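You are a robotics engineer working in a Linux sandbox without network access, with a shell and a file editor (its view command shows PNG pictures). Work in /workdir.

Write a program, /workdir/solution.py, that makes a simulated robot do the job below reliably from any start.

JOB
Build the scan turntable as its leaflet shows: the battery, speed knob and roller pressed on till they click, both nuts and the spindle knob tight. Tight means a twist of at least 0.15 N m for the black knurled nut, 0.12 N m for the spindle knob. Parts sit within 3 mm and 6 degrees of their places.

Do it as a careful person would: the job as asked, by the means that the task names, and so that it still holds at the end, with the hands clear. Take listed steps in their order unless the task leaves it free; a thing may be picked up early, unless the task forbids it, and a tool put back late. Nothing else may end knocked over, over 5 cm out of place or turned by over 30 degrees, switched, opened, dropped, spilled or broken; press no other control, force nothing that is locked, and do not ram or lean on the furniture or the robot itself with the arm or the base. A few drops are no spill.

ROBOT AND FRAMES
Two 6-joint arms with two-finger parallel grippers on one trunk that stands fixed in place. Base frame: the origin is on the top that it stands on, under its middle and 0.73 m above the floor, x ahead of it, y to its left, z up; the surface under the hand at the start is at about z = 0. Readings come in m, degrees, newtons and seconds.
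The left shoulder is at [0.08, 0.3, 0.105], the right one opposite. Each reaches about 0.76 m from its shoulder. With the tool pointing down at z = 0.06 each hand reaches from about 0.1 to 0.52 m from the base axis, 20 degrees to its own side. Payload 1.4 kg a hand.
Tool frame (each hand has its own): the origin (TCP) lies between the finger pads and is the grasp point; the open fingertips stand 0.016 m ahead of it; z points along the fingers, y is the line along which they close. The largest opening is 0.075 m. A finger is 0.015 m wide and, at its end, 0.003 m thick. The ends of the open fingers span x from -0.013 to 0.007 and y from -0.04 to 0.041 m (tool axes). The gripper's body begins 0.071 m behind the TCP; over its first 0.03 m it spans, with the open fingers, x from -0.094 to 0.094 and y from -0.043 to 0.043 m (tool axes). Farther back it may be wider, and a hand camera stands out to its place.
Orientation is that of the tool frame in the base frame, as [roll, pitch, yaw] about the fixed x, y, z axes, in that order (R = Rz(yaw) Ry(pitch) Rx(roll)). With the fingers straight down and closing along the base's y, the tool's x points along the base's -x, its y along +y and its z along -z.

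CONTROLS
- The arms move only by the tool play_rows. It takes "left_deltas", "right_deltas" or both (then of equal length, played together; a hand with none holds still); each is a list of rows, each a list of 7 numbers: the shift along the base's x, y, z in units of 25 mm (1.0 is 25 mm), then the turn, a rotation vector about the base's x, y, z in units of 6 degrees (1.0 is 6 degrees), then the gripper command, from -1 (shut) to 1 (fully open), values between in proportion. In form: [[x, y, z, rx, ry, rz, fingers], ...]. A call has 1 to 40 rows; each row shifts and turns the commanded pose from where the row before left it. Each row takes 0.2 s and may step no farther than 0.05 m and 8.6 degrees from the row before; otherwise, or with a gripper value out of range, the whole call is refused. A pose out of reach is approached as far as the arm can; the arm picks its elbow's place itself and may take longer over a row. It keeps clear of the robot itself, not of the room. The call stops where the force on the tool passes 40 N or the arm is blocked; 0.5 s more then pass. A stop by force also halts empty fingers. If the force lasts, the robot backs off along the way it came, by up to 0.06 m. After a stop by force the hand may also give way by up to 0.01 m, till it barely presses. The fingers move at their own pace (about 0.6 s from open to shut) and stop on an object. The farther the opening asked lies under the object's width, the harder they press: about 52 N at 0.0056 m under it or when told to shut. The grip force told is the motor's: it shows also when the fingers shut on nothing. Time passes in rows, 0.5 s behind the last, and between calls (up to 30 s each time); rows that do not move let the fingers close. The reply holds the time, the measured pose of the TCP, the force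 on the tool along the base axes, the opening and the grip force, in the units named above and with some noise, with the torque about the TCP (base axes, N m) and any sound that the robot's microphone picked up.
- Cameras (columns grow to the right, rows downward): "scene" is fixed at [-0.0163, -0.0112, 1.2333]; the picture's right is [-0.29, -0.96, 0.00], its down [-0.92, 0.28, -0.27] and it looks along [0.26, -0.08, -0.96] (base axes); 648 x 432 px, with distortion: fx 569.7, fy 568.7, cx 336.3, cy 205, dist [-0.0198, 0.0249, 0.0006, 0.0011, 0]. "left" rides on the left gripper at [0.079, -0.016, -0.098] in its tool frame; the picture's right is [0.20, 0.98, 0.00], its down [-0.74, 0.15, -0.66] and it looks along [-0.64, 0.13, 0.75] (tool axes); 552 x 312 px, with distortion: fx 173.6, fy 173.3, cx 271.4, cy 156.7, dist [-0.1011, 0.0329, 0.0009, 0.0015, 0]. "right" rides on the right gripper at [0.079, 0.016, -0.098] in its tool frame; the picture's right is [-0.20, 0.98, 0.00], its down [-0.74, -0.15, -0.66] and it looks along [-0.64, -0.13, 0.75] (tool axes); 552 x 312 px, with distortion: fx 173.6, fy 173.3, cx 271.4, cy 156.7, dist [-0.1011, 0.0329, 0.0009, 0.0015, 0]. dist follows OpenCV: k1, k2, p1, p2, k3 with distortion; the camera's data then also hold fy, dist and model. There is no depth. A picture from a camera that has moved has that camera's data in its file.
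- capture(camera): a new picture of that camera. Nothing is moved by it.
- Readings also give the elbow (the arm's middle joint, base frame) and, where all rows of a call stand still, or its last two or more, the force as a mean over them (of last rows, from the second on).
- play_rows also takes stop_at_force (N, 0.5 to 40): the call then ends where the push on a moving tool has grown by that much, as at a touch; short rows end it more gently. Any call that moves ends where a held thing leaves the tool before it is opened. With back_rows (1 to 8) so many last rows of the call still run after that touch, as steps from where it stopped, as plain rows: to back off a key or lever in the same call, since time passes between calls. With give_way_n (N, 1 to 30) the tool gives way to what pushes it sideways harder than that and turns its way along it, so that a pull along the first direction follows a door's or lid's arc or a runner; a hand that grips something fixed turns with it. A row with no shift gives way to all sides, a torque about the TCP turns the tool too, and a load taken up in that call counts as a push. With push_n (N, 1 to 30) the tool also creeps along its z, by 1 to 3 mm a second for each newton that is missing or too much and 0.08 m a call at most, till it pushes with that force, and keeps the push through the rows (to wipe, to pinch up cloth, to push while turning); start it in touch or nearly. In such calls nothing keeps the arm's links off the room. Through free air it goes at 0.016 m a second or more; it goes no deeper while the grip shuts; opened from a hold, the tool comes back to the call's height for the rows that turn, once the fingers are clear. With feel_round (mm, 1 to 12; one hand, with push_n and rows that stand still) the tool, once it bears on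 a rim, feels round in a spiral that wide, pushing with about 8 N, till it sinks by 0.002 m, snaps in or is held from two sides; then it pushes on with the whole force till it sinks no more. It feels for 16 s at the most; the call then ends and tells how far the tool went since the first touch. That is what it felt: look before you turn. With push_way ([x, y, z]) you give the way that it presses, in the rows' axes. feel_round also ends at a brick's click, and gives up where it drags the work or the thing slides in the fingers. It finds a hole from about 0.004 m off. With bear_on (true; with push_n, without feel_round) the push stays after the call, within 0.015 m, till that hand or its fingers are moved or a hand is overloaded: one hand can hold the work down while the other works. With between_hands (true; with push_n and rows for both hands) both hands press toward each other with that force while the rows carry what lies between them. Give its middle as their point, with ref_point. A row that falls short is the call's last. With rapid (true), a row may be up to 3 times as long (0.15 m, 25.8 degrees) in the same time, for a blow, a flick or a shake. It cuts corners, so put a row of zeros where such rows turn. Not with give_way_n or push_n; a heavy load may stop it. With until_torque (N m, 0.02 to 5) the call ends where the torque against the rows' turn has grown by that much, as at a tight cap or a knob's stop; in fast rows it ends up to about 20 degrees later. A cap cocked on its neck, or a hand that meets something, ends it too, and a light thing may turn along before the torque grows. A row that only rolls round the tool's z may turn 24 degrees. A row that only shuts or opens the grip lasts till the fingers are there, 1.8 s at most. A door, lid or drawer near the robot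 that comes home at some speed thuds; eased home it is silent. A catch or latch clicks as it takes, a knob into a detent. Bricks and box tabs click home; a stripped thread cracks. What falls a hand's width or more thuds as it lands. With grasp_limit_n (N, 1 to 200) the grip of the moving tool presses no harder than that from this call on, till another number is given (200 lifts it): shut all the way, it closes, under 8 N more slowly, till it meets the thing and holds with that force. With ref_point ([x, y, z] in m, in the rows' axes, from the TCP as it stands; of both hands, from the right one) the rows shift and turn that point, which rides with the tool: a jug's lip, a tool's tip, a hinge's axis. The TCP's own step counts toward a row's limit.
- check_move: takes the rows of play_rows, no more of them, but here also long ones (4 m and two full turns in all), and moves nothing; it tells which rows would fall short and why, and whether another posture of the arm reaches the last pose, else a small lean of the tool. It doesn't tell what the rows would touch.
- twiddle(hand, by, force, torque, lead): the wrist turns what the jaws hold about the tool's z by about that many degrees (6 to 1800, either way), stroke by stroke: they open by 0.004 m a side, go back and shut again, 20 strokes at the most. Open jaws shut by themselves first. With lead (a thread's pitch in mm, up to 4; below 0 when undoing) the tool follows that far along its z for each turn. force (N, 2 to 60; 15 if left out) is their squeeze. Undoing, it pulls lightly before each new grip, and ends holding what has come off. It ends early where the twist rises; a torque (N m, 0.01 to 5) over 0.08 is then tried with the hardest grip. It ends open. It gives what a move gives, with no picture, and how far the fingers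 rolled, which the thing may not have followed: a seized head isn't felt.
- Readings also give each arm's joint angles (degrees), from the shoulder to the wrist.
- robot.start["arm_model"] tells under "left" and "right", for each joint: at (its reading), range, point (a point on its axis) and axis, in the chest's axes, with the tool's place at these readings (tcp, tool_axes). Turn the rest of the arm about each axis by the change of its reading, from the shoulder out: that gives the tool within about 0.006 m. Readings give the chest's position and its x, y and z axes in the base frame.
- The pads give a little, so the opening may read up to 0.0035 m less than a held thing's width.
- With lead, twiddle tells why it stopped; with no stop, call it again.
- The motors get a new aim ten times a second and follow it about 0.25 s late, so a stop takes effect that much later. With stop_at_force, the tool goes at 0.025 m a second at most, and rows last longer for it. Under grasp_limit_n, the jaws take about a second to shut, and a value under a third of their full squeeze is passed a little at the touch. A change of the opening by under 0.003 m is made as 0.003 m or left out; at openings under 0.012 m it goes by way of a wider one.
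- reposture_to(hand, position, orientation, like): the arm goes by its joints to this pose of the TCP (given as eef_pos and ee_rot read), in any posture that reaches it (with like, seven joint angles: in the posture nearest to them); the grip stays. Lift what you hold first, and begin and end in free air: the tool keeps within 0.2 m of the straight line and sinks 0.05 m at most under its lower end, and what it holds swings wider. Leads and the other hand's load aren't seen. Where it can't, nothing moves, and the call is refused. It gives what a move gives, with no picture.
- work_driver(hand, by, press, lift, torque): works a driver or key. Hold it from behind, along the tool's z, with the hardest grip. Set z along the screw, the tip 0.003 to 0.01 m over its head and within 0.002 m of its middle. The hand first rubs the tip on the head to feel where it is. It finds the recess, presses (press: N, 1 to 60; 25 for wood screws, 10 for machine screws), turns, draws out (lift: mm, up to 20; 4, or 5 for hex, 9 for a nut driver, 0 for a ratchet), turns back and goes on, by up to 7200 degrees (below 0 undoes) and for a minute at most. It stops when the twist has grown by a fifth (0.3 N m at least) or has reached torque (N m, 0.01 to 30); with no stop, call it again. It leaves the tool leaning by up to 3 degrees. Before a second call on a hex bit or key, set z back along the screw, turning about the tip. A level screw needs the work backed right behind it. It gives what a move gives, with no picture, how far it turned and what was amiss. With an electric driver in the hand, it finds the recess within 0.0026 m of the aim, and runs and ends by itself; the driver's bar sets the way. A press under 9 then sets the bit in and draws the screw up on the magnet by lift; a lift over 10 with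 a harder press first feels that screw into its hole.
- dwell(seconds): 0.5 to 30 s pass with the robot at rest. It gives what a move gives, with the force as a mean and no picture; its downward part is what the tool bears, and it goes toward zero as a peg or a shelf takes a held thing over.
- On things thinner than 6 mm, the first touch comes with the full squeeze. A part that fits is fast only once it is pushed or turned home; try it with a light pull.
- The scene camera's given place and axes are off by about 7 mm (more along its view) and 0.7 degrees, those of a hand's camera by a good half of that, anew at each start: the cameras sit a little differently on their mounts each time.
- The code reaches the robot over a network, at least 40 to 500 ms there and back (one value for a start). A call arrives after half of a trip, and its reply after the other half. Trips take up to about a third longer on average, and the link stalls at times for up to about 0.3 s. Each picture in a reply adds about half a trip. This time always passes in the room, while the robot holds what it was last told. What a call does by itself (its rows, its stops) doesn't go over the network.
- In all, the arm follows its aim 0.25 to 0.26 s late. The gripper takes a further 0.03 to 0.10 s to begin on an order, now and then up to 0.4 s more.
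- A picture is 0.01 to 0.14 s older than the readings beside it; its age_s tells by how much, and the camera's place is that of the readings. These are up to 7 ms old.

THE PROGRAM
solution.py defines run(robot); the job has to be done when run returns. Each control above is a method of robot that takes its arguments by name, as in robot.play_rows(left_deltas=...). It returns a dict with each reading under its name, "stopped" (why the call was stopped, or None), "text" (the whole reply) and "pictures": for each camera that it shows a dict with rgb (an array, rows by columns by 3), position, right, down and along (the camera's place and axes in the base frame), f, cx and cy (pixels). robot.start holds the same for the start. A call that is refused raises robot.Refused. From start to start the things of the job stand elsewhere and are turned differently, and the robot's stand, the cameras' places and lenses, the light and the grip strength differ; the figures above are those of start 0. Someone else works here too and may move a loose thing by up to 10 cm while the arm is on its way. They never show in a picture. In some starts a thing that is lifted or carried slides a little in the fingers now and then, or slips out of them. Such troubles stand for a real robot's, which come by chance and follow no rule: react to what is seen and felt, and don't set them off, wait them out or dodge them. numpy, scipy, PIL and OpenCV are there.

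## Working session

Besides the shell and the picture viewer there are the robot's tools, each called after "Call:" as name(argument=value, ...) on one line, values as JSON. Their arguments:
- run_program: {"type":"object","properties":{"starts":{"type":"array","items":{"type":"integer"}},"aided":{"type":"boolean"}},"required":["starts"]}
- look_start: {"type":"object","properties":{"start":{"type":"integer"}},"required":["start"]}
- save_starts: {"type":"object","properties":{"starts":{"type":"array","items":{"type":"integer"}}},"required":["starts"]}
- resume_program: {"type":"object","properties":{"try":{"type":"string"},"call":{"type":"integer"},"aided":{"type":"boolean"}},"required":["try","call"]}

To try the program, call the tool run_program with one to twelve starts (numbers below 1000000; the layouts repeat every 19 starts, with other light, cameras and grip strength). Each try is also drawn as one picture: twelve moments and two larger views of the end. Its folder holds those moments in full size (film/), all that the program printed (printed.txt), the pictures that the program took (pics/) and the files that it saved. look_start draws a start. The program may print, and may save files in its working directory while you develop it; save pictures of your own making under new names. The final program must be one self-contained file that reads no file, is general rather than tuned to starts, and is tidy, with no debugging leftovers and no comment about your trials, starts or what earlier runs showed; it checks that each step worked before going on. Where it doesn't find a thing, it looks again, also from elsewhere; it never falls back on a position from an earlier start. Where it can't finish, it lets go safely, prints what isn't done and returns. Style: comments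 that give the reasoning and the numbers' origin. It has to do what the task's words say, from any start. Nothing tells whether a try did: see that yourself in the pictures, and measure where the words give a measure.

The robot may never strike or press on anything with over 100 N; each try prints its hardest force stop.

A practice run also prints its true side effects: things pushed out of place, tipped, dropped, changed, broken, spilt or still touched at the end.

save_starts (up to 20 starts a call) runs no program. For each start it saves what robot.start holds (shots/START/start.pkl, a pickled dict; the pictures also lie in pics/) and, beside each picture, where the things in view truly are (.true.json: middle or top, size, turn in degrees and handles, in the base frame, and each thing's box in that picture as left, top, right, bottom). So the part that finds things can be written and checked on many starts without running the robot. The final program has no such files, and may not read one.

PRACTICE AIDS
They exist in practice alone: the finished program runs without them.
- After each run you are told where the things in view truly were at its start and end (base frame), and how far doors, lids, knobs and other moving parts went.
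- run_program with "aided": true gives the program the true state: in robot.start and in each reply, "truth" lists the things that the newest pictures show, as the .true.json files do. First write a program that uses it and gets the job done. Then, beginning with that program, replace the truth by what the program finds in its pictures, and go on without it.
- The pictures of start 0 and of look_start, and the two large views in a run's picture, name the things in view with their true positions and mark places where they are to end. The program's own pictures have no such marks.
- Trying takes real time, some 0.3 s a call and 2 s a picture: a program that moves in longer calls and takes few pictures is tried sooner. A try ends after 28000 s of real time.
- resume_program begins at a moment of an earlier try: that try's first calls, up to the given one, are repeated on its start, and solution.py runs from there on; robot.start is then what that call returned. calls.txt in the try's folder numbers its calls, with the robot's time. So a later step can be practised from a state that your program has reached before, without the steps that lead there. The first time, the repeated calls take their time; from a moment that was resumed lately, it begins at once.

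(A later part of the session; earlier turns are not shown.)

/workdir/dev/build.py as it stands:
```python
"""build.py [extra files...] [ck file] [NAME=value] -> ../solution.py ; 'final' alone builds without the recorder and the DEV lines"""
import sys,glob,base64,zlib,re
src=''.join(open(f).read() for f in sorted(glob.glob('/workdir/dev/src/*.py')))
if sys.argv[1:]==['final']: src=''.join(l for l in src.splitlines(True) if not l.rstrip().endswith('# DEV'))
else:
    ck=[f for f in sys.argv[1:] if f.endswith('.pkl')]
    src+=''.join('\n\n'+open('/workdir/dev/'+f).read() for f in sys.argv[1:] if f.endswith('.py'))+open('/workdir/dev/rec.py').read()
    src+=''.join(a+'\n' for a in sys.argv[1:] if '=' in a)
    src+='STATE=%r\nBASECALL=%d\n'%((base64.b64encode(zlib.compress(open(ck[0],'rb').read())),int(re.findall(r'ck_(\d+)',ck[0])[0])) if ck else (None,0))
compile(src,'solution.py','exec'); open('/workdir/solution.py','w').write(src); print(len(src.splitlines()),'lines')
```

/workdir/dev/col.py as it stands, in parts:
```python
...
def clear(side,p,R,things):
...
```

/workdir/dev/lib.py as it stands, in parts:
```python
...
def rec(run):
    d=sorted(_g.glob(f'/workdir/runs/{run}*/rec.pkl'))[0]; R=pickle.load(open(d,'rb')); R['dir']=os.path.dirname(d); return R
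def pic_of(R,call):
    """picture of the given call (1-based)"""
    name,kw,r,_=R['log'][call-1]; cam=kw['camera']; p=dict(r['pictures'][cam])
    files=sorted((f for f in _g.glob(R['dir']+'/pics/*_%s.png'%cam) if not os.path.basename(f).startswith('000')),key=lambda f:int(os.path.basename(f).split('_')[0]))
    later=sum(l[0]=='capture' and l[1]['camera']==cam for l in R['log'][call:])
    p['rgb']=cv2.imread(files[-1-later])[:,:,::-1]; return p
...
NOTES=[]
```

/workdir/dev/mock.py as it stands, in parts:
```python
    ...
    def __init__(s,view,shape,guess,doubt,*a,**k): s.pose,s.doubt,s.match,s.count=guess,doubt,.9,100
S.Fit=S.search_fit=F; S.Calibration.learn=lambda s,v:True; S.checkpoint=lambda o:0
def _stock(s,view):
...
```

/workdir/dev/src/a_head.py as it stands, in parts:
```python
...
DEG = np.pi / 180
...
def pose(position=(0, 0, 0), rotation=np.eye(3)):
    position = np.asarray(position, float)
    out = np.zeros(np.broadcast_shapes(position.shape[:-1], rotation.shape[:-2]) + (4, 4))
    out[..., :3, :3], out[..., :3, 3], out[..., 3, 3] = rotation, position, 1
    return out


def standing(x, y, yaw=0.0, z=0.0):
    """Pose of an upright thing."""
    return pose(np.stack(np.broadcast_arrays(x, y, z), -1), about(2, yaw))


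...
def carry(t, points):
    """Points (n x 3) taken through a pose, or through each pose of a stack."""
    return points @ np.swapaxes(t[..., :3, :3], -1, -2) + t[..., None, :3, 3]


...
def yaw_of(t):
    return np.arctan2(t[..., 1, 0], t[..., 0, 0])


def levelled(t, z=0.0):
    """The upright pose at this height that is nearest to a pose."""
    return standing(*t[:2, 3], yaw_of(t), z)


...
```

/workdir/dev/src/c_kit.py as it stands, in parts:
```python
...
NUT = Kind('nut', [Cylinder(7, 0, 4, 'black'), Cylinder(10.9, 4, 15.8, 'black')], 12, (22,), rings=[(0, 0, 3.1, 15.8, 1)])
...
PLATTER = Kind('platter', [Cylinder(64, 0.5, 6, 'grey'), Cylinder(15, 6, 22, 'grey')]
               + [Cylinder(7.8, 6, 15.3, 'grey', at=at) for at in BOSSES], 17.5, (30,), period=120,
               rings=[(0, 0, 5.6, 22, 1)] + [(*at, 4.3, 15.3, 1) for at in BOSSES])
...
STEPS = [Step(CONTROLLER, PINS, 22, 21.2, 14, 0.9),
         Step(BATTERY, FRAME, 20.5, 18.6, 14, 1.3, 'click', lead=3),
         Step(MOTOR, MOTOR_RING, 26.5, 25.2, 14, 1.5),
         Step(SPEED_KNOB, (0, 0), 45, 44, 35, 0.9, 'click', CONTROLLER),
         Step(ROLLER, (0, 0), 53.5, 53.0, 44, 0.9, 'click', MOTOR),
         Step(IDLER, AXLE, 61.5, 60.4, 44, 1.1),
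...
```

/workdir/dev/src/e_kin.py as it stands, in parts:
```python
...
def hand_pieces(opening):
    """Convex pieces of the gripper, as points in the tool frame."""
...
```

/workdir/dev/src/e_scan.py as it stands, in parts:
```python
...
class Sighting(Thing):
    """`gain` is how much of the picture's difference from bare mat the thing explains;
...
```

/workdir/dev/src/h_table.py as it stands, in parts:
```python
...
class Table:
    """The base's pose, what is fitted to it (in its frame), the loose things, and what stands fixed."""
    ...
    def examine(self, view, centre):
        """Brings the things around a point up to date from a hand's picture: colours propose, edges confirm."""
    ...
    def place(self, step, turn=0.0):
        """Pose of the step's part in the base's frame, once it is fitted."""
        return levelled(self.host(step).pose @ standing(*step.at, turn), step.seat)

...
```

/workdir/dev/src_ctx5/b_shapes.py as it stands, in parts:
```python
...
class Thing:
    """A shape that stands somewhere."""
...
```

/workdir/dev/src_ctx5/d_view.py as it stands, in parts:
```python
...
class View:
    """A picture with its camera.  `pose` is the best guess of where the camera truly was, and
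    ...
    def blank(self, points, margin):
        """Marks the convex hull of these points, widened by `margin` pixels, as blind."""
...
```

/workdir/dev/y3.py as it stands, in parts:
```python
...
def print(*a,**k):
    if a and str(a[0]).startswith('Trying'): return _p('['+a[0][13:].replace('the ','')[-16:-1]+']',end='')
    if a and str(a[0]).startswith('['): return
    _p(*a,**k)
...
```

```bash
cd /workdir/dev; cat > t110.py <<'E'
from lib import *
KIND={k.name:k for k in (s.kind for s in STEPS)}
def trial(run,c,done,loose,centre):
    R=rec(run); n=[n for n in R['notes'] if n['call']==c and n['tag']=='ident'][0]
    v=View(pic_of(R,c)); v.pose=n['cam']; v.arm=type('A',(),dict(tool=n['tool'],opening=n['w']))
    for p in hand_pieces(n['w']): v.blank(carry(n['tool'],p),3)
    T=Table([]); T.base=levelled([m for m in R['notes'] if m['tag']=='base' and m['call']<c][-1]['pose'])
    for s in STEPS[:done]: T.fitted.append(Thing(s.kind,T.place(s)))
    T.loose=loose; NOTES.clear(); t=time.time(); T.examine(v,np.array(centre))
    print(run,c,'%.1fs'%(time.time()-t),[(t.shape.name,(t.pose[:3,3]*1e3).round().tolist(),round(np.degrees(yaw_of(t.pose))),round(t.worth,2),round(t.quality,2)) for t in T.loose])
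for c in 62,214,339,414: trial('046_start301',c,0,[Sighting(NUT,standing(.412,.175),quality=.6)],[.42,.15,0])
for y in 3,20,70: trial('046_start332',742,13,[Sighting(PLATTER,standing(.548,-.352,y*DEG),quality=.6)],[.548,-.352,0])
E
python t110.py; python build.py y1.py TRIES=8 && python mock.py 3 | tail -3
```

```text
2673 lines
Trying anew: the marker peg cannot be fitted as it is held.
735  peg rrrrrrrr p6 q60.0; GAVE UP
wall 18 calls 966 sim 0Traceback (most recent call last):
  File "/workdir/dev/t110.py", line 11, in <module>
    for c in 62,214,339,414: trial('046_start301',c,0,[Sighting(NUT,standing(.412,.175),quality=.6)],[.42,.15,0])
                             ~~~~~^^^^^^^^^^^^^^^^^^^^^^^^^^^^^^^^^^^^^^^^^^^^^^^^^^^^^^^^^^^^^^^^^^^^^^^^^^^^^^^
  File "/workdir/dev/t110.py", line 7, in trial
    T=Table([]); T.base=levelled([m for m in R['notes'] if m['tag']=='base' and m['call']<c][-1]['pose'])
                                 ~~~~~~~~~~~~~~~~~~~~~~~~~~~~~~~~~~~~~~~~~~~~~~~~~~~~~~~~~~~^^^^
IndexError: list index out of range
```

```bash
cd /workdir/dev; sed -i 's/^S.Fit=S.search_fit=F;/S.platter_fit=lambda v,s,g,o:F(v,s,g,None); S.Fit=S.search_fit=F;/' mock.py; sed -i "s/ and m\['call'\]<c\]\[-1\]/][0]/" t110.py; python t110.py; python mock.py 3 | tail -3
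```

```text
046_start301 62 3.0s [('bridge', [513.0, 155.0, -1.0], 2, np.float64(1.91), np.float64(0.85)), ('idler', [418.0, 179.0, -1.0], 0, np.float64(1.86), np.float64(0.81)), ('roller', [386.0, 110.0, 0.0], 0, np.float64(1.99), np.float64(0.97)), ('nut', [310.0, 115.0, -0.0], 0, np.float64(1.98), np.float64(0.9))]
046_start301 214 3.8s [('bridge', [519.0, 156.0, -0.0], 3, np.float64(1.77), np.float64(0.87)), ('idler', [421.0, 180.0, 0.0], 0, np.float64(1.85), np.float64(0.85)), ('roller', [389.0, 110.0, 0.0], 0, np.float64(1.99), np.float64(0.97)), ('nut', [312.0, 115.0, 1.0], 0, np.float64(1.9), np.float64(0.88))]
046_start301 339 2.7s [('bridge', [515.0, 155.0, -1.0], 3, np.float64(1.92), np.float64(0.89)), ('idler', [417.0, 178.0, -1.0], 0, np.float64(1.97), np.float64(0.85))]
046_start301 414 2.0s [('idler', [418.0, 178.0, -0.0], 0, np.float64(1.98), np.float64(0.81)), ('nut', [310.0, 114.0, 0.0], 0, np.float64(1.98), np.float64(0.78))]
046_start332 742 1.7s [('platter', [547.0, -354.0, -0.0], 38, np.float64(1.86), np.float64(0.82))]
046_start332 742 1.7s [('platter', [547.0, -354.0, -0.0], 38, np.float64(1.86), np.float64(0.83))]
046_start332 742 1.6s [('platter', [547.0, -354.0, -0.0], 38, np.float64(1.86), np.float64(0.83))]
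== start 3
54 ller l p2 m90; 81 tery l p3; 106 otor r p2 m90; 130 knob l p2; 156 ller r p2; 181 dler l p2 m90; 205 drum r p2 m90; 233 post r p2 m90; 257 post r p2 m90; 281 post r p2 m90; 305 idge l p2 m90; 329 nut r p3 s18 T0.55; 456 nut r p3 s18 T0.55; 583 tter r p2 m90; 608 knob r p3 s18 T0.55; 735  peg r p2 q-0.0 m90; 763  peg r p2 q-0.0 m90; 791  peg r p2 q-0.0 m90; wall 15 calls 821 sim 0
```

Call:
run_program(starts=[301,351,332,400,401,402,403,404,405,406,407,408], aided=true)

```text
start 301: the program ran to its end; ended at 2321 s after 967 calls; force stops 0; side effects: none; picture: runs/047_start301/film.png
truly, at the start (base frame, m): turntable base middle [0.439, -0.145, 0.048], turned -94.0 degrees; speed controller middle [0.16, -0.291, 0.016], turned 134.0 degrees; can motor middle [0.457, 0.034, 0.02], turned 36.0 degrees; idler wheel middle [0.416, 0.178, 0.006], turned 1.0 degrees; drum wheel middle [0.304, 0.0, 0.011], turned -93.0 degrees; ball post middle [0.278, -0.188, 0.026], turned 39.0 degrees; ball post middle [0.188, -0.461, 0.026], turned 91.0 degrees; ball post middle [0.114, -0.45, 0.026], turned 110.0 degrees; motor bridge middle [0.514, 0.155, 0.005], turned -176.0 degrees; scan platter middle [0.462, -0.384, 0.011], turned -85.0 degrees; marker peg middle [0.359, -0.51, 0.022], turned 176.0 degrees; marker peg middle [0.326, -0.261, 0.022], turned 19.0 degrees; battery pack middle [0.223, -0.092, 0.01], turned 121.0 degrees; drive roller middle [0.386, 0.109, 0.007], turned 100.0 degrees; black knurled nut middle [0.31, 0.114, 0.008], turned -17.0 degrees; black knurled nut middle [0.227, -0.416, 0.008], turned 126.0 degrees
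truly, at the end (base frame, m): turntable base middle [0.439, -0.146, 0.048], turned -94.0 degrees; speed controller middle [0.412, -0.055, 0.03], turned 86.0 degrees; ball post middle [0.432, -0.245, 0.04], turned -11.0 degrees; ball post middle [0.479, -0.177, 0.04], turned -109.0 degrees; ball post middle [0.396, -0.171, 0.04], turned -74.0 degrees; motor bridge middle [0.44, -0.117, 0.063], turned -94.0 degrees; scan platter middle [0.436, -0.198, 0.077], turned -92.0 degrees; marker peg middle [0.434, -0.246, 0.094], turned -130.0 degrees; marker peg middle [0.479, -0.175, 0.094], turned 92.0 degrees; marker peg middle [0.396, -0.172, 0.094], turned -95.0 degrees; battery pack middle [0.483, -0.061, 0.024], turned 86.0 degrees; black knurled nut middle [0.398, -0.114, 0.076], turned -59.0 degrees; black knurled nut middle [0.484, -0.12, 0.076], turned -115.0 degrees; spindle knob middle [0.436, -0.198, 0.097], turned -90.0 degrees; depth camera plug middle [-0.136, -0.779, 0.063], turned -174.0 degrees; depth camera lead middle [-0.012, -0.743, 0.039]
Trying anew: the speed controller is not where it was seen.
59 ller rrr p1 m91; 131 tery r p3; 159 otor r p1 m69; 184 knob r p3; 214 ller r p1; 241 dler r p1 m79; 267 drum r p1 m79; 298 post r p1 m78; 322 post r p1 m87; [360 754] route lacks 4
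346 post r p1 m86; 372 idge lr p1 m90; 419 nut r p3 s18 T0.28; Trying anew: the nut is not where it was seen.
556 nut rr p3 s20 T0.33; 706 tter r p1 m81; 732 knob r p3 s18 T0.55; 867  peg r p1 q-0.5 m84; 893  peg r p1 q-2.5,-2.3,-2.2,-1.2 m62; Trying anew: the marker peg is not where it was seen.
927  peg lr p1 q-2.0,-1.7,0.8 m94; wall 1831 calls 967 sim 2321

start 351: the program ran to its end; ended at 2172 s after 947 calls; force stops 0; side effects: none; picture: runs/047_start351/film.png
truly, at the start (base frame, m): turntable base middle [0.403, 0.002, 0.048], turned -85.0 degrees; speed controller middle [0.208, -0.048, 0.016], turned 179.0 degrees; can motor middle [0.499, -0.216, 0.02], turned 121.0 degrees; idler wheel middle [0.554, 0.24, 0.006], turned -143.0 degrees; drum wheel middle [0.386, 0.26, 0.011], turned -90.0 degrees; ball post middle [0.407, -0.392, 0.026], turned 79.0 degrees; ball post middle [0.434, -0.263, 0.026], turned 2.0 degrees; ball post middle [0.211, -0.304, 0.026], turned 22.0 degrees; motor bridge middle [0.243, 0.261, 0.005], turned 72.0 degrees; scan platter middle [0.548, -0.351, 0.011], turned 158.0 degrees; marker peg middle [0.389, -0.174, 0.022], turned 114.0 degrees; marker peg middle [0.219, -0.233, 0.022], turned 169.0 degrees; marker peg middle [0.262, -0.374, 0.022], turned -64.0 degrees; battery pack middle [0.178, 0.045, 0.01], turned 94.0 degrees; speed knob middle [0.488, 0.252, 0.008], turned 72.0 degrees; drive roller middle [0.139, 0.124, 0.007], turned 48.0 degrees
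truly, at the end (base frame, m): turntable base middle [0.403, 0.002, 0.048], turned -85.0 degrees; speed controller middle [0.363, 0.086, 0.03], turned 94.0 degrees; can motor middle [0.401, 0.031, 0.034], turned 170.0 degrees; idler wheel middle [0.403, 0.0, 0.05], turned -154.0 degrees; drum wheel middle [0.408, -0.05, 0.055], turned -72.0 degrees; ball post middle [0.412, -0.098, 0.04], turned 127.0 degrees; ball post middle [0.447, -0.023, 0.04], turned 96.0 degrees; ball post middle [0.365, -0.03, 0.04], turned -139.0 degrees; motor bridge middle [0.401, 0.03, 0.063], turned 95.0 degrees; scan platter middle [0.408, -0.05, 0.077], turned -85.0 degrees; marker peg middle [0.365, -0.029, 0.094], turned 119.0 degrees; marker peg middle [0.447, -0.022, 0.094], turned -98.0 degrees; marker peg middle [0.412, -0.097, 0.094], turned -89.0 degrees; battery pack middle [0.434, 0.092, 0.024], turned 95.0 degrees; speed knob middle [0.363, 0.086, 0.043], turned 63.0 degrees; black knurled nut middle [0.358, 0.027, 0.076], turned 111.0 degrees
59 ller l p1 m97; 81 tery l p4; 109 otor r p1 m65; 136 knob l p1; 161 ller r p1 r1; 189 dler l p1 m86; 214 drum l p1 m81; 239 post r p1 m83; 264 post r p1 m89; 287 post r p1 m76; Trying anew: no grip takes the bridge to its place.
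313 idge ll p1 m90; 370 nut l p4 s26 T0.37; 525 nut r p4 s25 T0.29; 700 tter r p1 m80; 727 knob r p4 s17 T0.59; 856  peg r p1 q-0.2 m88; 881  peg r p1 q-1.0 m74; 908  peg r p1 q-1.9,-1.9,-0.8 m85; wall 1779 calls 947 sim 2172

start 332: the program ran to its end; ended at 2244 s after 958 calls; force stops 0; side effects: none; picture: runs/047_start332/film.png
truly, at the start (base frame, m): turntable base middle [0.403, 0.002, 0.048], turned -85.0 degrees; speed controller middle [0.208, -0.048, 0.016], turned 179.0 degrees; can motor middle [0.499, -0.216, 0.02], turned 121.0 degrees; idler wheel middle [0.554, 0.24, 0.006], turned -143.0 degrees; drum wheel middle [0.386, 0.26, 0.011], turned -90.0 degrees; ball post middle [0.407, -0.392, 0.026], turned 79.0 degrees; ball post middle [0.434, -0.263, 0.026], turned 2.0 degrees; ball post middle [0.211, -0.304, 0.026], turned 22.0 degrees; motor bridge middle [0.243, 0.261, 0.005], turned 72.0 degrees; scan platter middle [0.548, -0.351, 0.011], turned 158.0 degrees; marker peg middle [0.389, -0.174, 0.022], turned 114.0 degrees; marker peg middle [0.219, -0.233, 0.022], turned 169.0 degrees; marker peg middle [0.262, -0.374, 0.022], turned -64.0 degrees; battery pack middle [0.178, 0.045, 0.01], turned 94.0 degrees; speed knob middle [0.488, 0.252, 0.008], turned 72.0 degrees; drive roller middle [0.139, 0.124, 0.007], turned 48.0 degrees
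truly, at the end (base frame, m): turntable base middle [0.402, 0.002, 0.048], turned -86.0 degrees; speed controller middle [0.361, 0.087, 0.03], turned 94.0 degrees; can motor middle [0.399, 0.031, 0.034], turned -163.0 degrees; idler wheel middle [0.401, 0.001, 0.05], turned -153.0 degrees; drum wheel middle [0.405, -0.05, 0.055], turned -71.0 degrees; ball post middle [0.445, -0.022, 0.04], turned 158.0 degrees; ball post middle [0.41, -0.097, 0.04], turned 171.0 degrees; ball post middle [0.362, -0.029, 0.04], turned -139.0 degrees; motor bridge middle [0.399, 0.031, 0.063], turned -85.0 degrees; scan platter middle [0.406, -0.049, 0.077], turned 156.0 degrees; marker peg middle [0.445, -0.021, 0.094], turned 105.0 degrees; marker peg middle [0.411, -0.097, 0.094], turned 40.0 degrees; marker peg middle [0.362, -0.03, 0.094], turned 135.0 degrees; battery pack middle [0.433, 0.093, 0.024], turned 94.0 degrees; speed knob middle [0.361, 0.087, 0.043], turned -20.0 degrees; black knurled nut middle [0.356, 0.028, 0.076], turned -40.0 degrees
57 ller l p1 m92; 80 tery l p3; 106 otor r p1 m73; Trying anew: the speed knob is not where it was seen.
137 knob ll p1; 171 ller l p1; 196 dler l p1 m80; 220 drum l p1 m76; 246 post r p1 m68; 269 post r p1 m86; [309 624] route lacks 4
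294 post r p1 m71; Trying anew: no grip takes the bridge to its place.
321 idge ll p1 m90; 388 nut l p3 s18 T0.28; 523 nut r p4 s28 T0.33; 717 tter r p1 m81; 746 knob r p3 s17 T0.71; 877  peg r p1 q0.1 m85; 904  peg r p1 q1.1 m87; 930  peg r p1 q1.1 m95; wall 1805 calls 958 sim 2244

start 400: the program ran to its end; ended at 2000 s after 899 calls; force stops 0; side effects: none; picture: runs/047_start400/film.png
truly, at the start (base frame, m): turntable base middle [0.4, -0.063, 0.048], turned -93.0 degrees; speed controller middle [0.37, 0.174, 0.016], turned -123.0 degrees; can motor middle [0.271, 0.282, 0.02], turned -177.0 degrees; idler wheel middle [0.495, 0.321, 0.006], turned -9.0 degrees; drum wheel middle [0.152, -0.034, 0.011], turned 179.0 degrees; ball post middle [0.262, -0.161, 0.026], turned 161.0 degrees; ball post middle [0.17, -0.173, 0.026], turned 39.0 degrees; ball post middle [0.259, -0.406, 0.026], turned -108.0 degrees; motor bridge middle [0.25, 0.059, 0.005], turned -99.0 degrees; scan platter middle [0.447, -0.305, 0.011], turned -89.0 degrees; marker peg middle [0.19, -0.113, 0.022], turned -154.0 degrees; marker peg middle [0.521, -0.105, 0.022], turned -133.0 degrees; marker peg middle [0.207, -0.217, 0.022], turned -118.0 degrees; battery pack middle [0.488, 0.148, 0.01], turned -135.0 degrees; speed knob middle [0.266, 0.172, 0.008], turned -125.0 degrees; drive roller middle [0.284, 0.123, 0.007], turned -73.0 degrees
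truly, at the end (base frame, m): turntable base middle [0.4, -0.063, 0.048], turned -93.0 degrees; speed controller middle [0.369, 0.026, 0.03], turned 87.0 degrees; can motor middle [0.401, -0.034, 0.034], turned -59.0 degrees; idler wheel middle [0.4, -0.065, 0.05], turned -116.0 degrees; drum wheel middle [0.397, -0.115, 0.055], turned 161.0 degrees; ball post middle [0.395, -0.163, 0.04], turned 113.0 degrees; ball post middle [0.357, -0.089, 0.04], turned 111.0 degrees; ball post middle [0.44, -0.093, 0.04], turned -126.0 degrees; motor bridge middle [0.4, -0.034, 0.063], turned -93.0 degrees; scan platter middle [0.398, -0.115, 0.077], turned -92.0 degrees; marker peg middle [0.411, -0.086, 0.079], turned 70.0 degrees; marker peg middle [0.396, -0.163, 0.094], turned -107.0 degrees; marker peg middle [0.357, -0.09, 0.094], turned -14.0 degrees; battery pack middle [0.442, 0.023, 0.024], turned 87.0 degrees; speed knob middle [0.369, 0.026, 0.043], turned -22.0 degrees; black knurled nut middle [0.444, -0.036, 0.076], turned 5.0 degrees
58 ller l p3 m91; 85 tery l p6; 116 otor l p3 m75; 143 knob l p1; 168 ller r p1; 198 dler l p1 m82; 224 drum r p1 m85; 251 post r p1 m80; 274 post r p1 m88; 297 post r p1 m77; 320 idge r p1 m93; 344 nut l p3 s18 T0.30; 484 nut r p3 s18 T0.32; 640 tter r p1 m82; 666 knob r p6 s17 T0.56; 791  peg r p8 q0.2 m32,49; 841  peg r p1 q-0.8 m77; 869  peg r p1 q1.3 m92; wall 1702 calls 899 sim 2000

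start 401: the program ran to its end; ended at 2045 s after 875 calls; force stops 0; side effects: none; picture: runs/047_start401/film.png
truly, at the start (base frame, m): turntable base middle [0.407, -0.095, 0.048], turned -90.0 degrees; speed controller middle [0.336, 0.227, 0.016], turned 17.0 degrees; can motor middle [0.51, -0.185, 0.02], turned -131.0 degrees; idler wheel middle [0.564, 0.163, 0.006], turned -167.0 degrees; drum wheel middle [0.421, 0.149, 0.011], turned -90.0 degrees; ball post middle [0.32, 0.079, 0.026], turned -107.0 degrees; ball post middle [0.191, -0.306, 0.026], turned 132.0 degrees; motor bridge middle [0.142, 0.015, 0.005], turned -13.0 degrees; scan platter middle [0.446, -0.308, 0.011], turned -85.0 degrees; marker peg middle [0.293, -0.233, 0.022], turned -22.0 degrees; marker peg middle [0.37, 0.067, 0.022], turned 81.0 degrees; marker peg middle [0.294, -0.174, 0.022], turned 53.0 degrees; battery pack middle [0.636, 0.218, 0.01], turned 94.0 degrees; speed knob middle [0.199, 0.002, 0.008], turned -26.0 degrees; drive roller middle [0.202, -0.068, 0.007], turned -123.0 degrees; black knurled nut middle [0.317, 0.137, 0.008], turned 177.0 degrees
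truly, at the end (base frame, m): turntable base middle [0.405, -0.095, 0.048], turned -90.0 degrees; speed controller middle [0.371, -0.007, 0.03], turned -90.0 degrees; can motor middle [0.405, -0.066, 0.034], turned -83.0 degrees; idler wheel middle [0.405, -0.097, 0.05], turned 178.0 degrees; ball post middle [0.447, -0.123, 0.04], turned 38.0 degrees; ball post middle [0.364, -0.123, 0.04], turned -62.0 degrees; motor bridge middle [0.406, -0.066, 0.063], turned -90.0 degrees; scan platter middle [0.406, -0.147, 0.077], turned -90.0 degrees; marker peg middle [0.364, -0.123, 0.094], turned 68.0 degrees; marker peg middle [0.406, -0.195, 0.094], turned 52.0 degrees; marker peg middle [0.447, -0.123, 0.094], turned 128.0 degrees; battery pack middle [0.443, -0.007, 0.024], turned 90.0 degrees; speed knob middle [0.371, -0.007, 0.043], turned -27.0 degrees; drive roller middle [0.405, -0.066, 0.05], turned 174.0 degrees; black knurled nut middle [0.448, -0.066, 0.076], turned 106.0 degrees; black knurled nut middle [0.362, -0.066, 0.076], turned 115.0 degrees
59 ller l p1 m94; 82 tery l p4; 113 otor r p1 m70; 139 knob r p2; 165 ller r p2; 194 dler l p1 m81; 218 drum r p1 m86; 247 post r p2 m80; 274 post r p1 m89; 299 post r p1 m79; 324 idge r p1 m90; 348 nut r p3 s20 T0.29; 488 nut r p3 s18 T0.32; 630 tter r p1 m82; 655 knob r p3 s18 T0.43; 788  peg r p1 q0.3 m88; 814  peg r p1 q1.6,1.7,1.6,1.2 m86; 847  peg r p1 q-0.2 m98; wall 1728 calls 875 sim 2045

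start 402: the program ran to its end; ended at 2274 s after 882 calls; force stops 0; side effects: none; picture: runs/047_start402/film.png
truly, at the start (base frame, m): turntable base middle [0.355, -0.084, 0.048], turned -92.0 degrees; speed controller middle [0.102, -0.038, 0.016], turned -68.0 degrees; can motor middle [0.188, 0.021, 0.02], turned -149.0 degrees; idler wheel middle [0.437, 0.181, 0.006], turned 63.0 degrees; drum wheel middle [0.187, 0.217, 0.011], turned 169.0 degrees; ball post middle [0.161, -0.404, 0.026], turned 99.0 degrees; ball post middle [0.244, 0.007, 0.026], turned 56.0 degrees; ball post middle [0.228, -0.195, 0.026], turned -5.0 degrees; motor bridge middle [0.456, 0.273, 0.005], turned -48.0 degrees; scan platter middle [0.406, -0.376, 0.011], turned -87.0 degrees; marker peg middle [0.214, -0.333, 0.022], turned -175.0 degrees; marker peg middle [0.409, -0.241, 0.022], turned -24.0 degrees; battery pack middle [0.326, 0.128, 0.01], turned -161.0 degrees; speed knob middle [0.172, -0.203, 0.008], turned -141.0 degrees; drive roller middle [0.134, 0.156, 0.007], turned 87.0 degrees; black knurled nut middle [0.269, 0.074, 0.008], turned -20.0 degrees
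truly, at the end (base frame, m): turntable base middle [0.354, -0.084, 0.048], turned -92.0 degrees; speed controller middle [0.323, 0.006, 0.03], turned -92.0 degrees; idler wheel middle [0.354, -0.085, 0.05], turned -44.0 degrees; motor bridge middle [0.354, -0.055, 0.063], turned -91.0 degrees; scan platter middle [0.352, -0.135, 0.077], turned -91.0 degrees; marker peg middle [0.352, -0.183, 0.094], turned 109.0 degrees; marker peg middle [0.394, -0.112, 0.094], turned -40.0 degrees; marker peg middle [0.311, -0.111, 0.094], turned 30.0 degrees; battery pack middle [0.394, 0.003, 0.024], turned 88.0 degrees; speed knob middle [0.323, 0.006, 0.043], turned -156.0 degrees; black knurled nut middle [0.397, -0.056, 0.076], turned -39.0 degrees; black knurled nut middle [0.312, -0.053, 0.076], turned -24.0 degrees; spindle knob middle [0.352, -0.136, 0.097], turned -115.0 degrees; depth camera lead middle [-0.062, -0.693, 0.039]; depth camera plug middle [-0.186, -0.729, 0.063], turned -174.0 degrees; small desktop computer middle [-0.24, -0.785, 0.028], turned -174.0 degrees
56 ller l p1 m91; 80 tery l p3; 108 otor r p1 m60,81; 137 knob l p1; 161 ller r p1; 187 dler l p1 m78; 211 drum r p1 m86; 240 post r p1 m76; Trying anew: the ball post is not where it was seen.
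265 post rr p1 m84; 297 post r p1 m79; 320 idge l p1 m90; 345 nut r p3 s20 T0.37; 480 nut r p3 s20 T0.31; 622 tter r p1 m79; 647 knob r p3 s17 T0.45; 773  peg r p1 q0.5 m87; 800  peg r p1 q0.9 m80; 825  peg r p1 q0.9 m76; wall 1727 calls 882 sim 2273

start 403: the program ran to its end; ended at 2520 s after 1009 calls; force stops 0; side effects: none; picture: runs/047_start403/film.png
truly, at the start (base frame, m): turntable base middle [0.407, -0.045, 0.048], turned -90.0 degrees; speed controller middle [0.297, 0.291, 0.016], turned 103.0 degrees; can motor middle [0.305, -0.152, 0.02], turned -147.0 degrees; idler wheel middle [0.535, 0.243, 0.006], turned -38.0 degrees; drum wheel middle [0.377, 0.129, 0.011], turned 12.0 degrees; ball post middle [0.472, -0.354, 0.026], turned 89.0 degrees; ball post middle [0.139, -0.302, 0.026], turned 163.0 degrees; motor bridge middle [0.15, 0.05, 0.005], turned -70.0 degrees; scan platter middle [0.586, -0.337, 0.011], turned 91.0 degrees; marker peg middle [0.265, -0.075, 0.022], turned -26.0 degrees; marker peg middle [0.466, -0.394, 0.022], turned 132.0 degrees; marker peg middle [0.252, 0.057, 0.022], turned 55.0 degrees; battery pack middle [0.438, 0.292, 0.01], turned -19.0 degrees; speed knob middle [0.463, 0.136, 0.008], turned 121.0 degrees; drive roller middle [0.227, 0.197, 0.007], turned 142.0 degrees; black knurled nut middle [0.504, -0.118, 0.008], turned -15.0 degrees
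truly, at the end (base frame, m): turntable base middle [0.407, -0.045, 0.048], turned -90.0 degrees; speed controller middle [0.373, 0.042, 0.03], turned -90.0 degrees; idler wheel middle [0.407, -0.047, 0.05], turned -51.0 degrees; drum wheel middle [0.407, -0.097, 0.055], turned -33.0 degrees; ball post middle [0.407, -0.146, 0.04], turned 134.0 degrees; ball post middle [0.449, -0.074, 0.04], turned -44.0 degrees; ball post middle [0.366, -0.073, 0.04], turned -33.0 degrees; motor bridge middle [0.407, -0.016, 0.063], turned 90.0 degrees; scan platter middle [0.407, -0.097, 0.077], turned 148.0 degrees; marker peg middle [0.406, -0.145, 0.094], turned -73.0 degrees; marker peg middle [0.449, -0.075, 0.094], turned 118.0 degrees; marker peg middle [0.367, -0.072, 0.094], turned 69.0 degrees; battery pack middle [0.445, 0.043, 0.024], turned -90.0 degrees; speed knob middle [0.373, 0.042, 0.043], turned 122.0 degrees; black knurled nut middle [0.45, -0.016, 0.076], turned -112.0 degrees; black knurled nut middle [0.364, -0.016, 0.076], turned -151.0 degrees
55 ller l p2 m89; 78 tery l p3; 108 otor r p1 m62; 133 knob l p1; 161 ller l p1; 185 dler l p1 m79; Trying anew: the drum is not where it was seen.
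Trying anew: the drum is not where it was seen.
Trying anew: the drum is not where it was seen.
209 drum rrrr p1 m73; 282 post r p4 m70; [327 753] route lacks 7
311 post rr p1 m79; [379 847] route lacks 7
[381 856] route lacks 4
360 post r p7 m86; 398 idge l p1 m90; 423 nut r p3 s18 T0.28; 564 nut r p3 s24 T0.48; [761 1897] route lacks 4
747 tter r p1 m77; 774 knob r p3 s17 T0.62; 912  peg r p2 q2.7,2.9,2.2,-0.4 m78; 948  peg r p1 q-0.5 m91; 976  peg r p2 q-0.5 m88; wall 1924 calls 1009 sim 2520

start 404: the program ran to its end; ended at 2301 s after 920 calls; force stops 0; side effects: none; picture: runs/047_start404/film.png
truly, at the start (base frame, m): turntable base middle [0.407, -0.045, 0.048], turned -90.0 degrees; speed controller middle [0.135, 0.088, 0.016], turned -122.0 degrees; can motor middle [0.562, 0.263, 0.02], turned 62.0 degrees; idler wheel middle [0.111, 0.176, 0.006], turned 120.0 degrees; drum wheel middle [0.47, 0.299, 0.011], turned 84.0 degrees; ball post middle [0.503, -0.354, 0.026], turned 107.0 degrees; ball post middle [0.131, -0.163, 0.026], turned 23.0 degrees; ball post middle [0.287, -0.409, 0.026], turned -159.0 degrees; motor bridge middle [0.426, 0.144, 0.005], turned 104.0 degrees; scan platter middle [0.453, -0.258, 0.011], turned 0.0 degrees; marker peg middle [0.192, -0.109, 0.022], turned 37.0 degrees; marker peg middle [0.381, -0.414, 0.022], turned -42.0 degrees; battery pack middle [0.324, 0.326, 0.01], turned 18.0 degrees; speed knob middle [0.134, -0.014, 0.008], turned 86.0 degrees; drive roller middle [0.24, -0.113, 0.007], turned 139.0 degrees; black knurled nut middle [0.289, -0.117, 0.008], turned -160.0 degrees
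truly, at the end (base frame, m): turntable base middle [0.407, -0.045, 0.048], turned -90.0 degrees; speed controller middle [0.372, 0.043, 0.03], turned -90.0 degrees; idler wheel middle [0.407, -0.047, 0.05], turned -123.0 degrees; drum wheel middle [0.407, -0.097, 0.055], turned 84.0 degrees; ball post middle [0.449, -0.074, 0.04], turned -179.0 degrees; ball post middle [0.366, -0.073, 0.04], turned 98.0 degrees; ball post middle [0.406, -0.145, 0.04], turned 81.0 degrees; motor bridge middle [0.406, -0.016, 0.063], turned 91.0 degrees; scan platter middle [0.407, -0.097, 0.077], turned 29.0 degrees; marker peg middle [0.365, -0.073, 0.094], turned 67.0 degrees; marker peg middle [0.406, -0.145, 0.095], turned -17.0 degrees; marker peg middle [0.448, -0.074, 0.094], turned 30.0 degrees; battery pack middle [0.445, 0.043, 0.024], turned -89.0 degrees; speed knob middle [0.372, 0.043, 0.043], turned 60.0 degrees; black knurled nut middle [0.45, -0.016, 0.076], turned -117.0 degrees; black knurled nut middle [0.364, -0.016, 0.076], turned -70.0 degrees
[67 167] route lacks 6
56 ller r p5 m93; 84 tery l p3; 110 otor l p1 m76; Trying anew: the speed knob is not between the fingers.
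[158 391] route lacks 6
134 knob ll p1; 171 ller r p1; 198 dler l p1 r1 m88; 254 drum l p1 m76; 278 post r p1 m83; 301 post r p6 m83; 331 post r p1 m81; 359 idge l p1 m90; 383 nut r p5 s18 T0.30; 526 nut r p4 s18 T0.38; 660 tter r p1 m81; 687 knob r p3 s17 T0.71; 815  peg r p1 q0.9 m92; 841  peg r p2 q0.3 m65,93; 880  peg r p2 q2.8,2.7,2.4,1.8,1.5 m85; wall 1884 calls 920 sim 2301

start 405: the program ran to its end; ended at 2514 s after 979 calls; force stops 0; side effects: none; picture: runs/047_start405/film.png
truly, at the start (base frame, m): turntable base middle [0.403, 0.0, 0.048], turned 88.0 degrees; speed controller middle [0.441, 0.404, 0.016], turned 6.0 degrees; can motor middle [0.154, 0.257, 0.02], turned 60.0 degrees; idler wheel middle [0.554, 0.297, 0.006], turned 159.0 degrees; drum wheel middle [0.286, 0.197, 0.011], turned 113.0 degrees; ball post middle [0.24, -0.298, 0.026], turned -13.0 degrees; ball post middle [0.097, -0.099, 0.026], turned -116.0 degrees; ball post middle [0.441, -0.324, 0.026], turned -159.0 degrees; motor bridge middle [0.434, 0.257, 0.005], turned 109.0 degrees; scan platter middle [0.453, -0.21, 0.011], turned -89.0 degrees; marker peg middle [0.512, -0.093, 0.022], turned 46.0 degrees; marker peg middle [0.315, -0.338, 0.022], turned 68.0 degrees; marker peg middle [0.281, -0.1, 0.022], turned -125.0 degrees; battery pack middle [0.243, 0.069, 0.01], turned -23.0 degrees; speed knob middle [0.333, 0.339, 0.008], turned 68.0 degrees; drive roller middle [0.196, -0.053, 0.007], turned -143.0 degrees
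truly, at the end (base frame, m): turntable base middle [0.403, 0.0, 0.048], turned 88.0 degrees; speed controller middle [0.435, -0.089, 0.03], turned -92.0 degrees; can motor middle [0.402, -0.029, 0.034], turned 146.0 degrees; idler wheel middle [0.403, 0.002, 0.05], turned 143.0 degrees; ball post middle [0.363, 0.029, 0.04], turned 106.0 degrees; motor bridge middle [0.402, -0.029, 0.063], turned 88.0 degrees; scan platter middle [0.405, 0.052, 0.077], turned -32.0 degrees; marker peg middle [0.446, 0.027, 0.094], turned 44.0 degrees; marker peg middle [0.407, 0.101, 0.094], turned 172.0 degrees; marker peg middle [0.362, 0.03, 0.094], turned -129.0 degrees; battery pack middle [0.363, -0.087, 0.024], turned -92.0 degrees; speed knob middle [0.435, -0.089, 0.043], turned 80.0 degrees; black knurled nut middle [0.445, -0.03, 0.076], turned 155.0 degrees; black knurled nut middle [0.359, -0.027, 0.076], turned -52.0 degrees; spindle knob middle [0.405, 0.052, 0.097], turned 33.0 degrees; depth camera plug middle [-0.136, -0.629, 0.063], turned -174.0 degrees
54 ller l p1 m91; 78 tery r p3; [115 283] route lacks 3
103 otor lr p4 m57; 149 knob l p1; 173 ller r p1; 198 dler l p1 m79; 222 drum l p1 m81; 247 post r p1 m88; 272 post r p1 m85; 297 post l p1 m88; 324 idge l p2 m91; 350 nut r p5 s21 T0.39; 501 nut rr p6 s18 T0.30; Trying anew: stopped in row 7 (right hand): the held thing left the tool; the commanded pose is now the measured one.
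658 tter rl p1 m80; 713 knob r p3 s25 T0.37; 889  peg l p1 q1.3 m98; 919  peg r p1 q1.8,1.7,1.4 m83; 950  peg r p1 q-0.3 m80; wall 2059 calls 979 sim 2514

start 406: the program ran to its end; ended at 2148 s after 902 calls; force stops 0; side effects: none; picture: runs/047_start406/film.png
truly, at the start (base frame, m): turntable base middle [0.407, -0.059, 0.048], turned -74.0 degrees; speed controller middle [0.235, 0.144, 0.016], turned -118.0 degrees; can motor middle [0.148, 0.178, 0.02], turned -154.0 degrees; idler wheel middle [0.563, 0.253, 0.006], turned 146.0 degrees; drum wheel middle [0.467, 0.168, 0.011], turned -75.0 degrees; ball post middle [0.219, -0.101, 0.026], turned 97.0 degrees; ball post middle [0.402, -0.418, 0.026], turned 155.0 degrees; ball post middle [0.377, -0.255, 0.026], turned 178.0 degrees; motor bridge middle [0.299, 0.304, 0.005], turned 149.0 degrees; scan platter middle [0.467, -0.275, 0.011], turned -90.0 degrees; marker peg middle [0.468, -0.371, 0.022], turned -177.0 degrees; marker peg middle [0.183, -0.35, 0.022], turned -140.0 degrees; marker peg middle [0.255, -0.239, 0.022], turned -49.0 degrees; battery pack middle [0.313, 0.211, 0.01], turned 3.0 degrees; speed knob middle [0.193, -0.038, 0.008], turned -47.0 degrees; drive roller middle [0.197, 0.209, 0.007], turned 137.0 degrees
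truly, at the end (base frame, m): turntable base middle [0.407, -0.06, 0.048], turned -74.0 degrees; speed controller middle [0.35, 0.015, 0.03], turned -74.0 degrees; can motor middle [0.4, -0.031, 0.034], turned -108.0 degrees; idler wheel middle [0.408, -0.061, 0.05], turned 88.0 degrees; drum wheel middle [0.421, -0.11, 0.055], turned -59.0 degrees; ball post middle [0.434, -0.155, 0.04], turned -125.0 degrees; ball post middle [0.455, -0.075, 0.04], turned -130.0 degrees; ball post middle [0.375, -0.098, 0.04], turned 118.0 degrees; motor bridge middle [0.399, -0.032, 0.063], turned -74.0 degrees; scan platter middle [0.421, -0.109, 0.077], turned -73.0 degrees; marker peg middle [0.454, -0.074, 0.094], turned -100.0 degrees; marker peg middle [0.435, -0.155, 0.094], turned 175.0 degrees; marker peg middle [0.375, -0.098, 0.094], turned 58.0 degrees; battery pack middle [0.42, 0.036, 0.024], turned -75.0 degrees; speed knob middle [0.35, 0.015, 0.043], turned -32.0 degrees; black knurled nut middle [0.358, -0.043, 0.076], turned -152.0 degrees
56 ller l p1 m96; 79 tery l p3; 105 otor r p1 m76; 130 knob l p1; 156 ller r p1; 181 dler l p1 m87; 204 drum l p1 m86; 229 post r p1 m81; 254 post r p1 m82; 281 post r p1 m68; 343 idge l p1 m88; 367 nut r p3 s18 T0.29; 498 nut l p3 s22 T0.33; 653 tter r p1 m87; 677 knob r p3 s18 T0.56; 811  peg r p1 q-2.3,-2.3,-2.4,-2.1,-0.4 m92; 844  peg r p1 q-0.6 m88; 872  peg r p1 q2.8,1.2 m82; wall 1744 calls 902 sim 2148

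start 407: the program ran to its end; ended at 2177 s after 871 calls; force stops 0; side effects: none; picture: runs/047_start407/film.png
truly, at the start (base frame, m): turntable base middle [0.44, -0.065, 0.048], turned -90.0 degrees; speed controller middle [0.329, 0.174, 0.016], turned 8.0 degrees; can motor middle [0.303, 0.304, 0.02], turned 13.0 degrees; idler wheel middle [0.481, 0.264, 0.006], turned -87.0 degrees; drum wheel middle [0.415, 0.116, 0.011], turned 40.0 degrees; ball post middle [0.269, -0.454, 0.026], turned -42.0 degrees; ball post middle [0.147, -0.25, 0.026], turned -76.0 degrees; ball post middle [0.308, -0.042, 0.026], turned -175.0 degrees; motor bridge middle [0.128, -0.11, 0.005], turned -177.0 degrees; scan platter middle [0.443, -0.274, 0.011], turned -88.0 degrees; marker peg middle [0.256, -0.056, 0.022], turned -170.0 degrees; marker peg middle [0.231, -0.206, 0.022], turned -110.0 degrees; marker peg middle [0.308, -0.191, 0.022], turned 95.0 degrees; battery pack middle [0.296, 0.238, 0.01], turned 3.0 degrees; speed knob middle [0.251, 0.117, 0.008], turned 179.0 degrees; drive roller middle [0.245, -0.016, 0.007], turned -75.0 degrees
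truly, at the end (base frame, m): turntable base middle [0.439, -0.066, 0.048], turned -90.0 degrees; speed controller middle [0.406, 0.023, 0.03], turned -90.0 degrees; can motor middle [0.439, -0.036, 0.034], turned 12.0 degrees; idler wheel middle [0.439, -0.067, 0.05], turned -102.0 degrees; ball post middle [0.481, -0.094, 0.04], turned 48.0 degrees; ball post middle [0.398, -0.094, 0.04], turned 73.0 degrees; motor bridge middle [0.44, -0.036, 0.063], turned 90.0 degrees; scan platter middle [0.439, -0.117, 0.077], turned -88.0 degrees; marker peg middle [0.48, -0.092, 0.094], turned 177.0 degrees; marker peg middle [0.441, -0.165, 0.094], turned 114.0 degrees; marker peg middle [0.398, -0.094, 0.094], turned 126.0 degrees; battery pack middle [0.477, 0.022, 0.024], turned 90.0 degrees; speed knob middle [0.406, 0.023, 0.043], turned -166.0 degrees; drive roller middle [0.439, -0.036, 0.05], turned -121.0 degrees; black knurled nut middle [0.482, -0.037, 0.076], turned 14.0 degrees; black knurled nut middle [0.396, -0.036, 0.076], turned -157.0 degrees
54 ller l p4 m89; 80 tery l p4; 106 otor l p1 m85; 130 knob r p1; 155 ller r p1; 179 dler l p1 m87; 206 drum r p1 m83; 234 post r p2 m72; 261 post r p1 m84; 285 post r p3 m70; 311 idge r p1 m90; 334 nut r p4 s20 T0.37; 472 nut r p4 s23 T0.36; 629 tter r p1 m82; 656 knob r p4 s17 T0.43; 789  peg r p1 q-0.3 m91; 818  peg r p1 q-0.7 m66; 844  peg r p1 q0.6 m77; wall 1827 calls 871 sim 2177

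start 408: the program ran to its end; ended at 2150 s after 938 calls; force stops 0; side effects: none; picture: runs/047_start408/film.png
truly, at the start (base frame, m): turntable base middle [0.403, 0.002, 0.048], turned -85.0 degrees; speed controller middle [0.208, -0.048, 0.016], turned 179.0 degrees; can motor middle [0.499, -0.216, 0.02], turned 121.0 degrees; idler wheel middle [0.554, 0.24, 0.006], turned -143.0 degrees; drum wheel middle [0.386, 0.26, 0.011], turned -90.0 degrees; ball post middle [0.407, -0.392, 0.026], turned 79.0 degrees; ball post middle [0.434, -0.263, 0.026], turned 2.0 degrees; ball post middle [0.211, -0.304, 0.026], turned 22.0 degrees; motor bridge middle [0.243, 0.261, 0.005], turned 72.0 degrees; scan platter middle [0.548, -0.351, 0.011], turned 158.0 degrees; marker peg middle [0.389, -0.174, 0.022], turned 114.0 degrees; marker peg middle [0.219, -0.233, 0.022], turned 169.0 degrees; battery pack middle [0.178, 0.045, 0.01], turned 94.0 degrees; speed knob middle [0.488, 0.252, 0.008], turned 72.0 degrees; drive roller middle [0.139, 0.124, 0.007], turned 48.0 degrees; black knurled nut middle [0.262, 0.099, 0.008], turned 86.0 degrees
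truly, at the end (base frame, m): turntable base middle [0.402, 0.003, 0.048], turned -85.0 degrees; speed controller middle [0.36, 0.087, 0.03], turned -85.0 degrees; can motor middle [0.399, 0.031, 0.034], turned 172.0 degrees; idler wheel middle [0.402, 0.001, 0.05], turned -154.0 degrees; drum wheel middle [0.406, -0.049, 0.055], turned -70.0 degrees; ball post middle [0.411, -0.097, 0.04], turned 128.0 degrees; ball post middle [0.446, -0.022, 0.04], turned -8.0 degrees; ball post middle [0.363, -0.029, 0.04], turned -138.0 degrees; motor bridge middle [0.399, 0.031, 0.063], turned 95.0 degrees; scan platter middle [0.407, -0.049, 0.077], turned 155.0 degrees; marker peg middle [0.446, -0.022, 0.094], turned 88.0 degrees; marker peg middle [0.41, -0.097, 0.094], turned 55.0 degrees; marker peg middle [0.364, -0.028, 0.094], turned 135.0 degrees; battery pack middle [0.433, 0.093, 0.024], turned 95.0 degrees; speed knob middle [0.36, 0.087, 0.043], turned 76.0 degrees; black knurled nut middle [0.357, 0.028, 0.076], turned 48.0 degrees
Trying anew: the speed controller is not where it was seen.
Trying anew: there is no room for this grip on the speed controller.
60 ller lll p1 m95; 99 tery l p3; 125 otor r p1 m67; 151 knob l p1; 175 ller r p1 r1; 203 dler l p1 m83; 227 drum l p1 m85; 251 post r p1 m63; 277 post r p1 m84; 300 post r p1 m83; Trying anew: no grip takes the bridge to its place.
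325 idge ll p1 m86; 382 nut l p3 s18 T0.32; 517 nut r p3 s26 T0.35; 699 tter r p1 m79; 725 knob r p4 s17 T0.58; 854  peg r p1 q0.2 m83; 879  peg r p1 q0.3 m82; 911  peg r p1 q0.5 m72; wall 1826 calls 938 sim 2150
```

```bash
cd /workdir/dev; python t100.py 047_start400 790 845 land 2>&1 | cut -c1-200 | head -70; python - <<'E'
from lib import *
R=rec('047_start400')
for i,l in enumerate(R['log']):
    if 790<i<845 and l[2] and l[2].get('truth') and l[0]=='capture':
        t=[t for t in l[2]['truth'] if t['name']=='scan platter']; p=[t for t in l[2]['truth'] if t['name']=='marker peg' and t['centre'][2]>.06]
        print(i+1,l[1]['camera'],t and t[0]['yaw'],[(q['centre'],q['tilt']) for q in p])
E
```

```text
794 MOVE marker peg right 1.39 [187.6, -113.0, 0.9] lean 0 toolz [-0.22  0.22 -0.95] None
796 ident marker peg -> marker peg 1.69 0.94 [187.7, -112.0, 0.3]
799 low marker peg 0.96 [188.2, -112.3, 0.4] [187.7, -112.0, 0.3] 1
802 held 0.90 0.90 [1.7, -0.4, -0.3] [1.7, -0.4, -0.3] w 14.0
804 base 0.82 1349 [401.2, -64.8, -0.2]
807 held 0.89 0.89 [-0.3, -0.2, 0.3] [-0.3, -0.2, 0.3] w 14.0
807 base 0.82 1285 [400.8, -64.7, 1.0]
808 peck [0.0, 0.0] [-0.8, 1.7, 88.6] h 88.6 up 1.1 F [2.2 1.6 1.2]
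809 peck [-0.0, -0.0] [0.9, -0.0, 80.6] h 80.6 up 11.9 F [1.3 1.1 5.3]
810 peck [0.0, 0.0] [0.5, 1.0, 91.8] h 92.1 up 1.3 F [1.3 1.7 1.8]
811 base 0.83 1278 [400.3, -64.7, 0.4]
812 peck [-0.6, 0.2] [-1.1, 1.3, 80.7] h 81.0 up 12.0 F [2.5 1.4 6.3]
813 peck [0.0, 0.0] [0.6, 0.1, 91.6] h 92.1 up 1.1 F [2.8 1.6 1.4]
814 base 0.80 1294 [399.9, -64.3, 0.8]
815 peck [-0.4, -0.3] [0.3, 0.3, 80.5] h 80.9 up 11.8 F [2.3 1.4 5.7]
816 peck [0.0, 0.0] [0.1, 0.5, 91.0] h 91.6 up 0.5 F [-0.2  0.6  0.4]
817 base 0.80 1300 [399.5, -64.0, 0.4]
818 peck [-0.7, -0.7] [0.1, -1.3, 80.7] h 81.2 up 12.0 F [2.2 0.3 7.3]
819 peck [0.0, 0.0] [0.3, -0.0, 90.1] h 90.7 up -0.4 F [0.  0.7 0.4]
820 base 0.80 1315 [399.8, -64.4, 0.3]
821 peck [-1.3, 0.0] [-1.5, 0.9, 80.8] h 81.4 up 12.2 F [2.1 0.8 6.9]
822 peck [0.0, 0.0] [-0.3, -0.2, 89.0] h 89.5 up -1.5 F [2.7 1.2 1.8]
823 base 0.80 1310 [400.1, -64.7, 1.1]
824 peck [0.7, 1.9] [-1.3, 2.3, 79.9] h 80.3 up 11.2 F [2.  1.1 6.1]
825 peck [0.0, 0.0] [0.8, -0.1, 90.1] h 90.7 up -0.4 F [ 1.1 -0.1  0.6]
826 base 0.78 1314 [399.9, -64.4, 1.3]
827 peck [0.7, 1.9] [0.3, 1.3, 79.9] h 80.5 up 11.2 F [2.4 1.7 6.1]
828 peck [0.0, 0.0] [1.3, -0.4, 91.2] h 91.9 up 0.7 F [1.5 1.5 0.3]
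829 base 0.80 1307 [399.7, -64.2, 1.1]
830 peck [-1.5, -0.6] [-0.9, 0.5, 78.9] h 79.6 up 10.2 F [2.2 0.7 5.8]
831 rock [0.7, -1.3, 70.7] h 71.4 up 5.2 F [-3.1 -2.2 -0.9] 
832 sink [0.3, -1.2, 70.6] h 71.3 up 15.8 F [ 1.2 -0.4  6.5] 
834 base 0.78 1275 [399.5, -63.7, 0.7]
834 square 0.2
838 base 0.86 1185 [400.2, -64.8, 0.3]
838 inspect 0.32 0.57 78 [-1.4, -9.7, -7.2, 39.3, 31.0, -0.7]
841 base 0.85 1131 [399.4, -62.6, 0.9]
841 inspect 0.49 0.55 74 [2.9, 5.2, -7.8, 52.2, 86.6, -0.7]
844 MOVE marker peg right 1.26 [205.1, -218.3, 0.4] lean 0 toolz [-0.12 -0.12 -0.98] None
793 scene -92.0 []
796 right -92.0 []
799 right -92.0 []
802 right -92.0 []
804 right -92.0 [([0.434, -0.092, 0.135], 0)]
807 right -92.0 [([0.439, -0.092, 0.114], 0)]
811 right -92.0 [([0.439, -0.093, 0.115], 1)]
814 right -92.0 [([0.437, -0.094, 0.114], 4)]
817 right -92.0 [([0.437, -0.093, 0.115], 6)]
820 right -92.0 [([0.436, -0.093, 0.113], 7)]
823 right -92.0 [([0.436, -0.093, 0.111], 8)]
826 right -92.0 [([0.435, -0.095, 0.114], 10)]
829 right -92.0 [([0.435, -0.095, 0.115], 12)]
834 right -92.0 [([0.433, -0.096, 0.096], 16)]
838 right -92.0 [([0.411, -0.086, 0.079], 87)]
841 right -92.0 [([0.411, -0.086, 0.079], 87)]
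843 scene -92.0 [([0.411, -0.086, 0.079], 87)]
```

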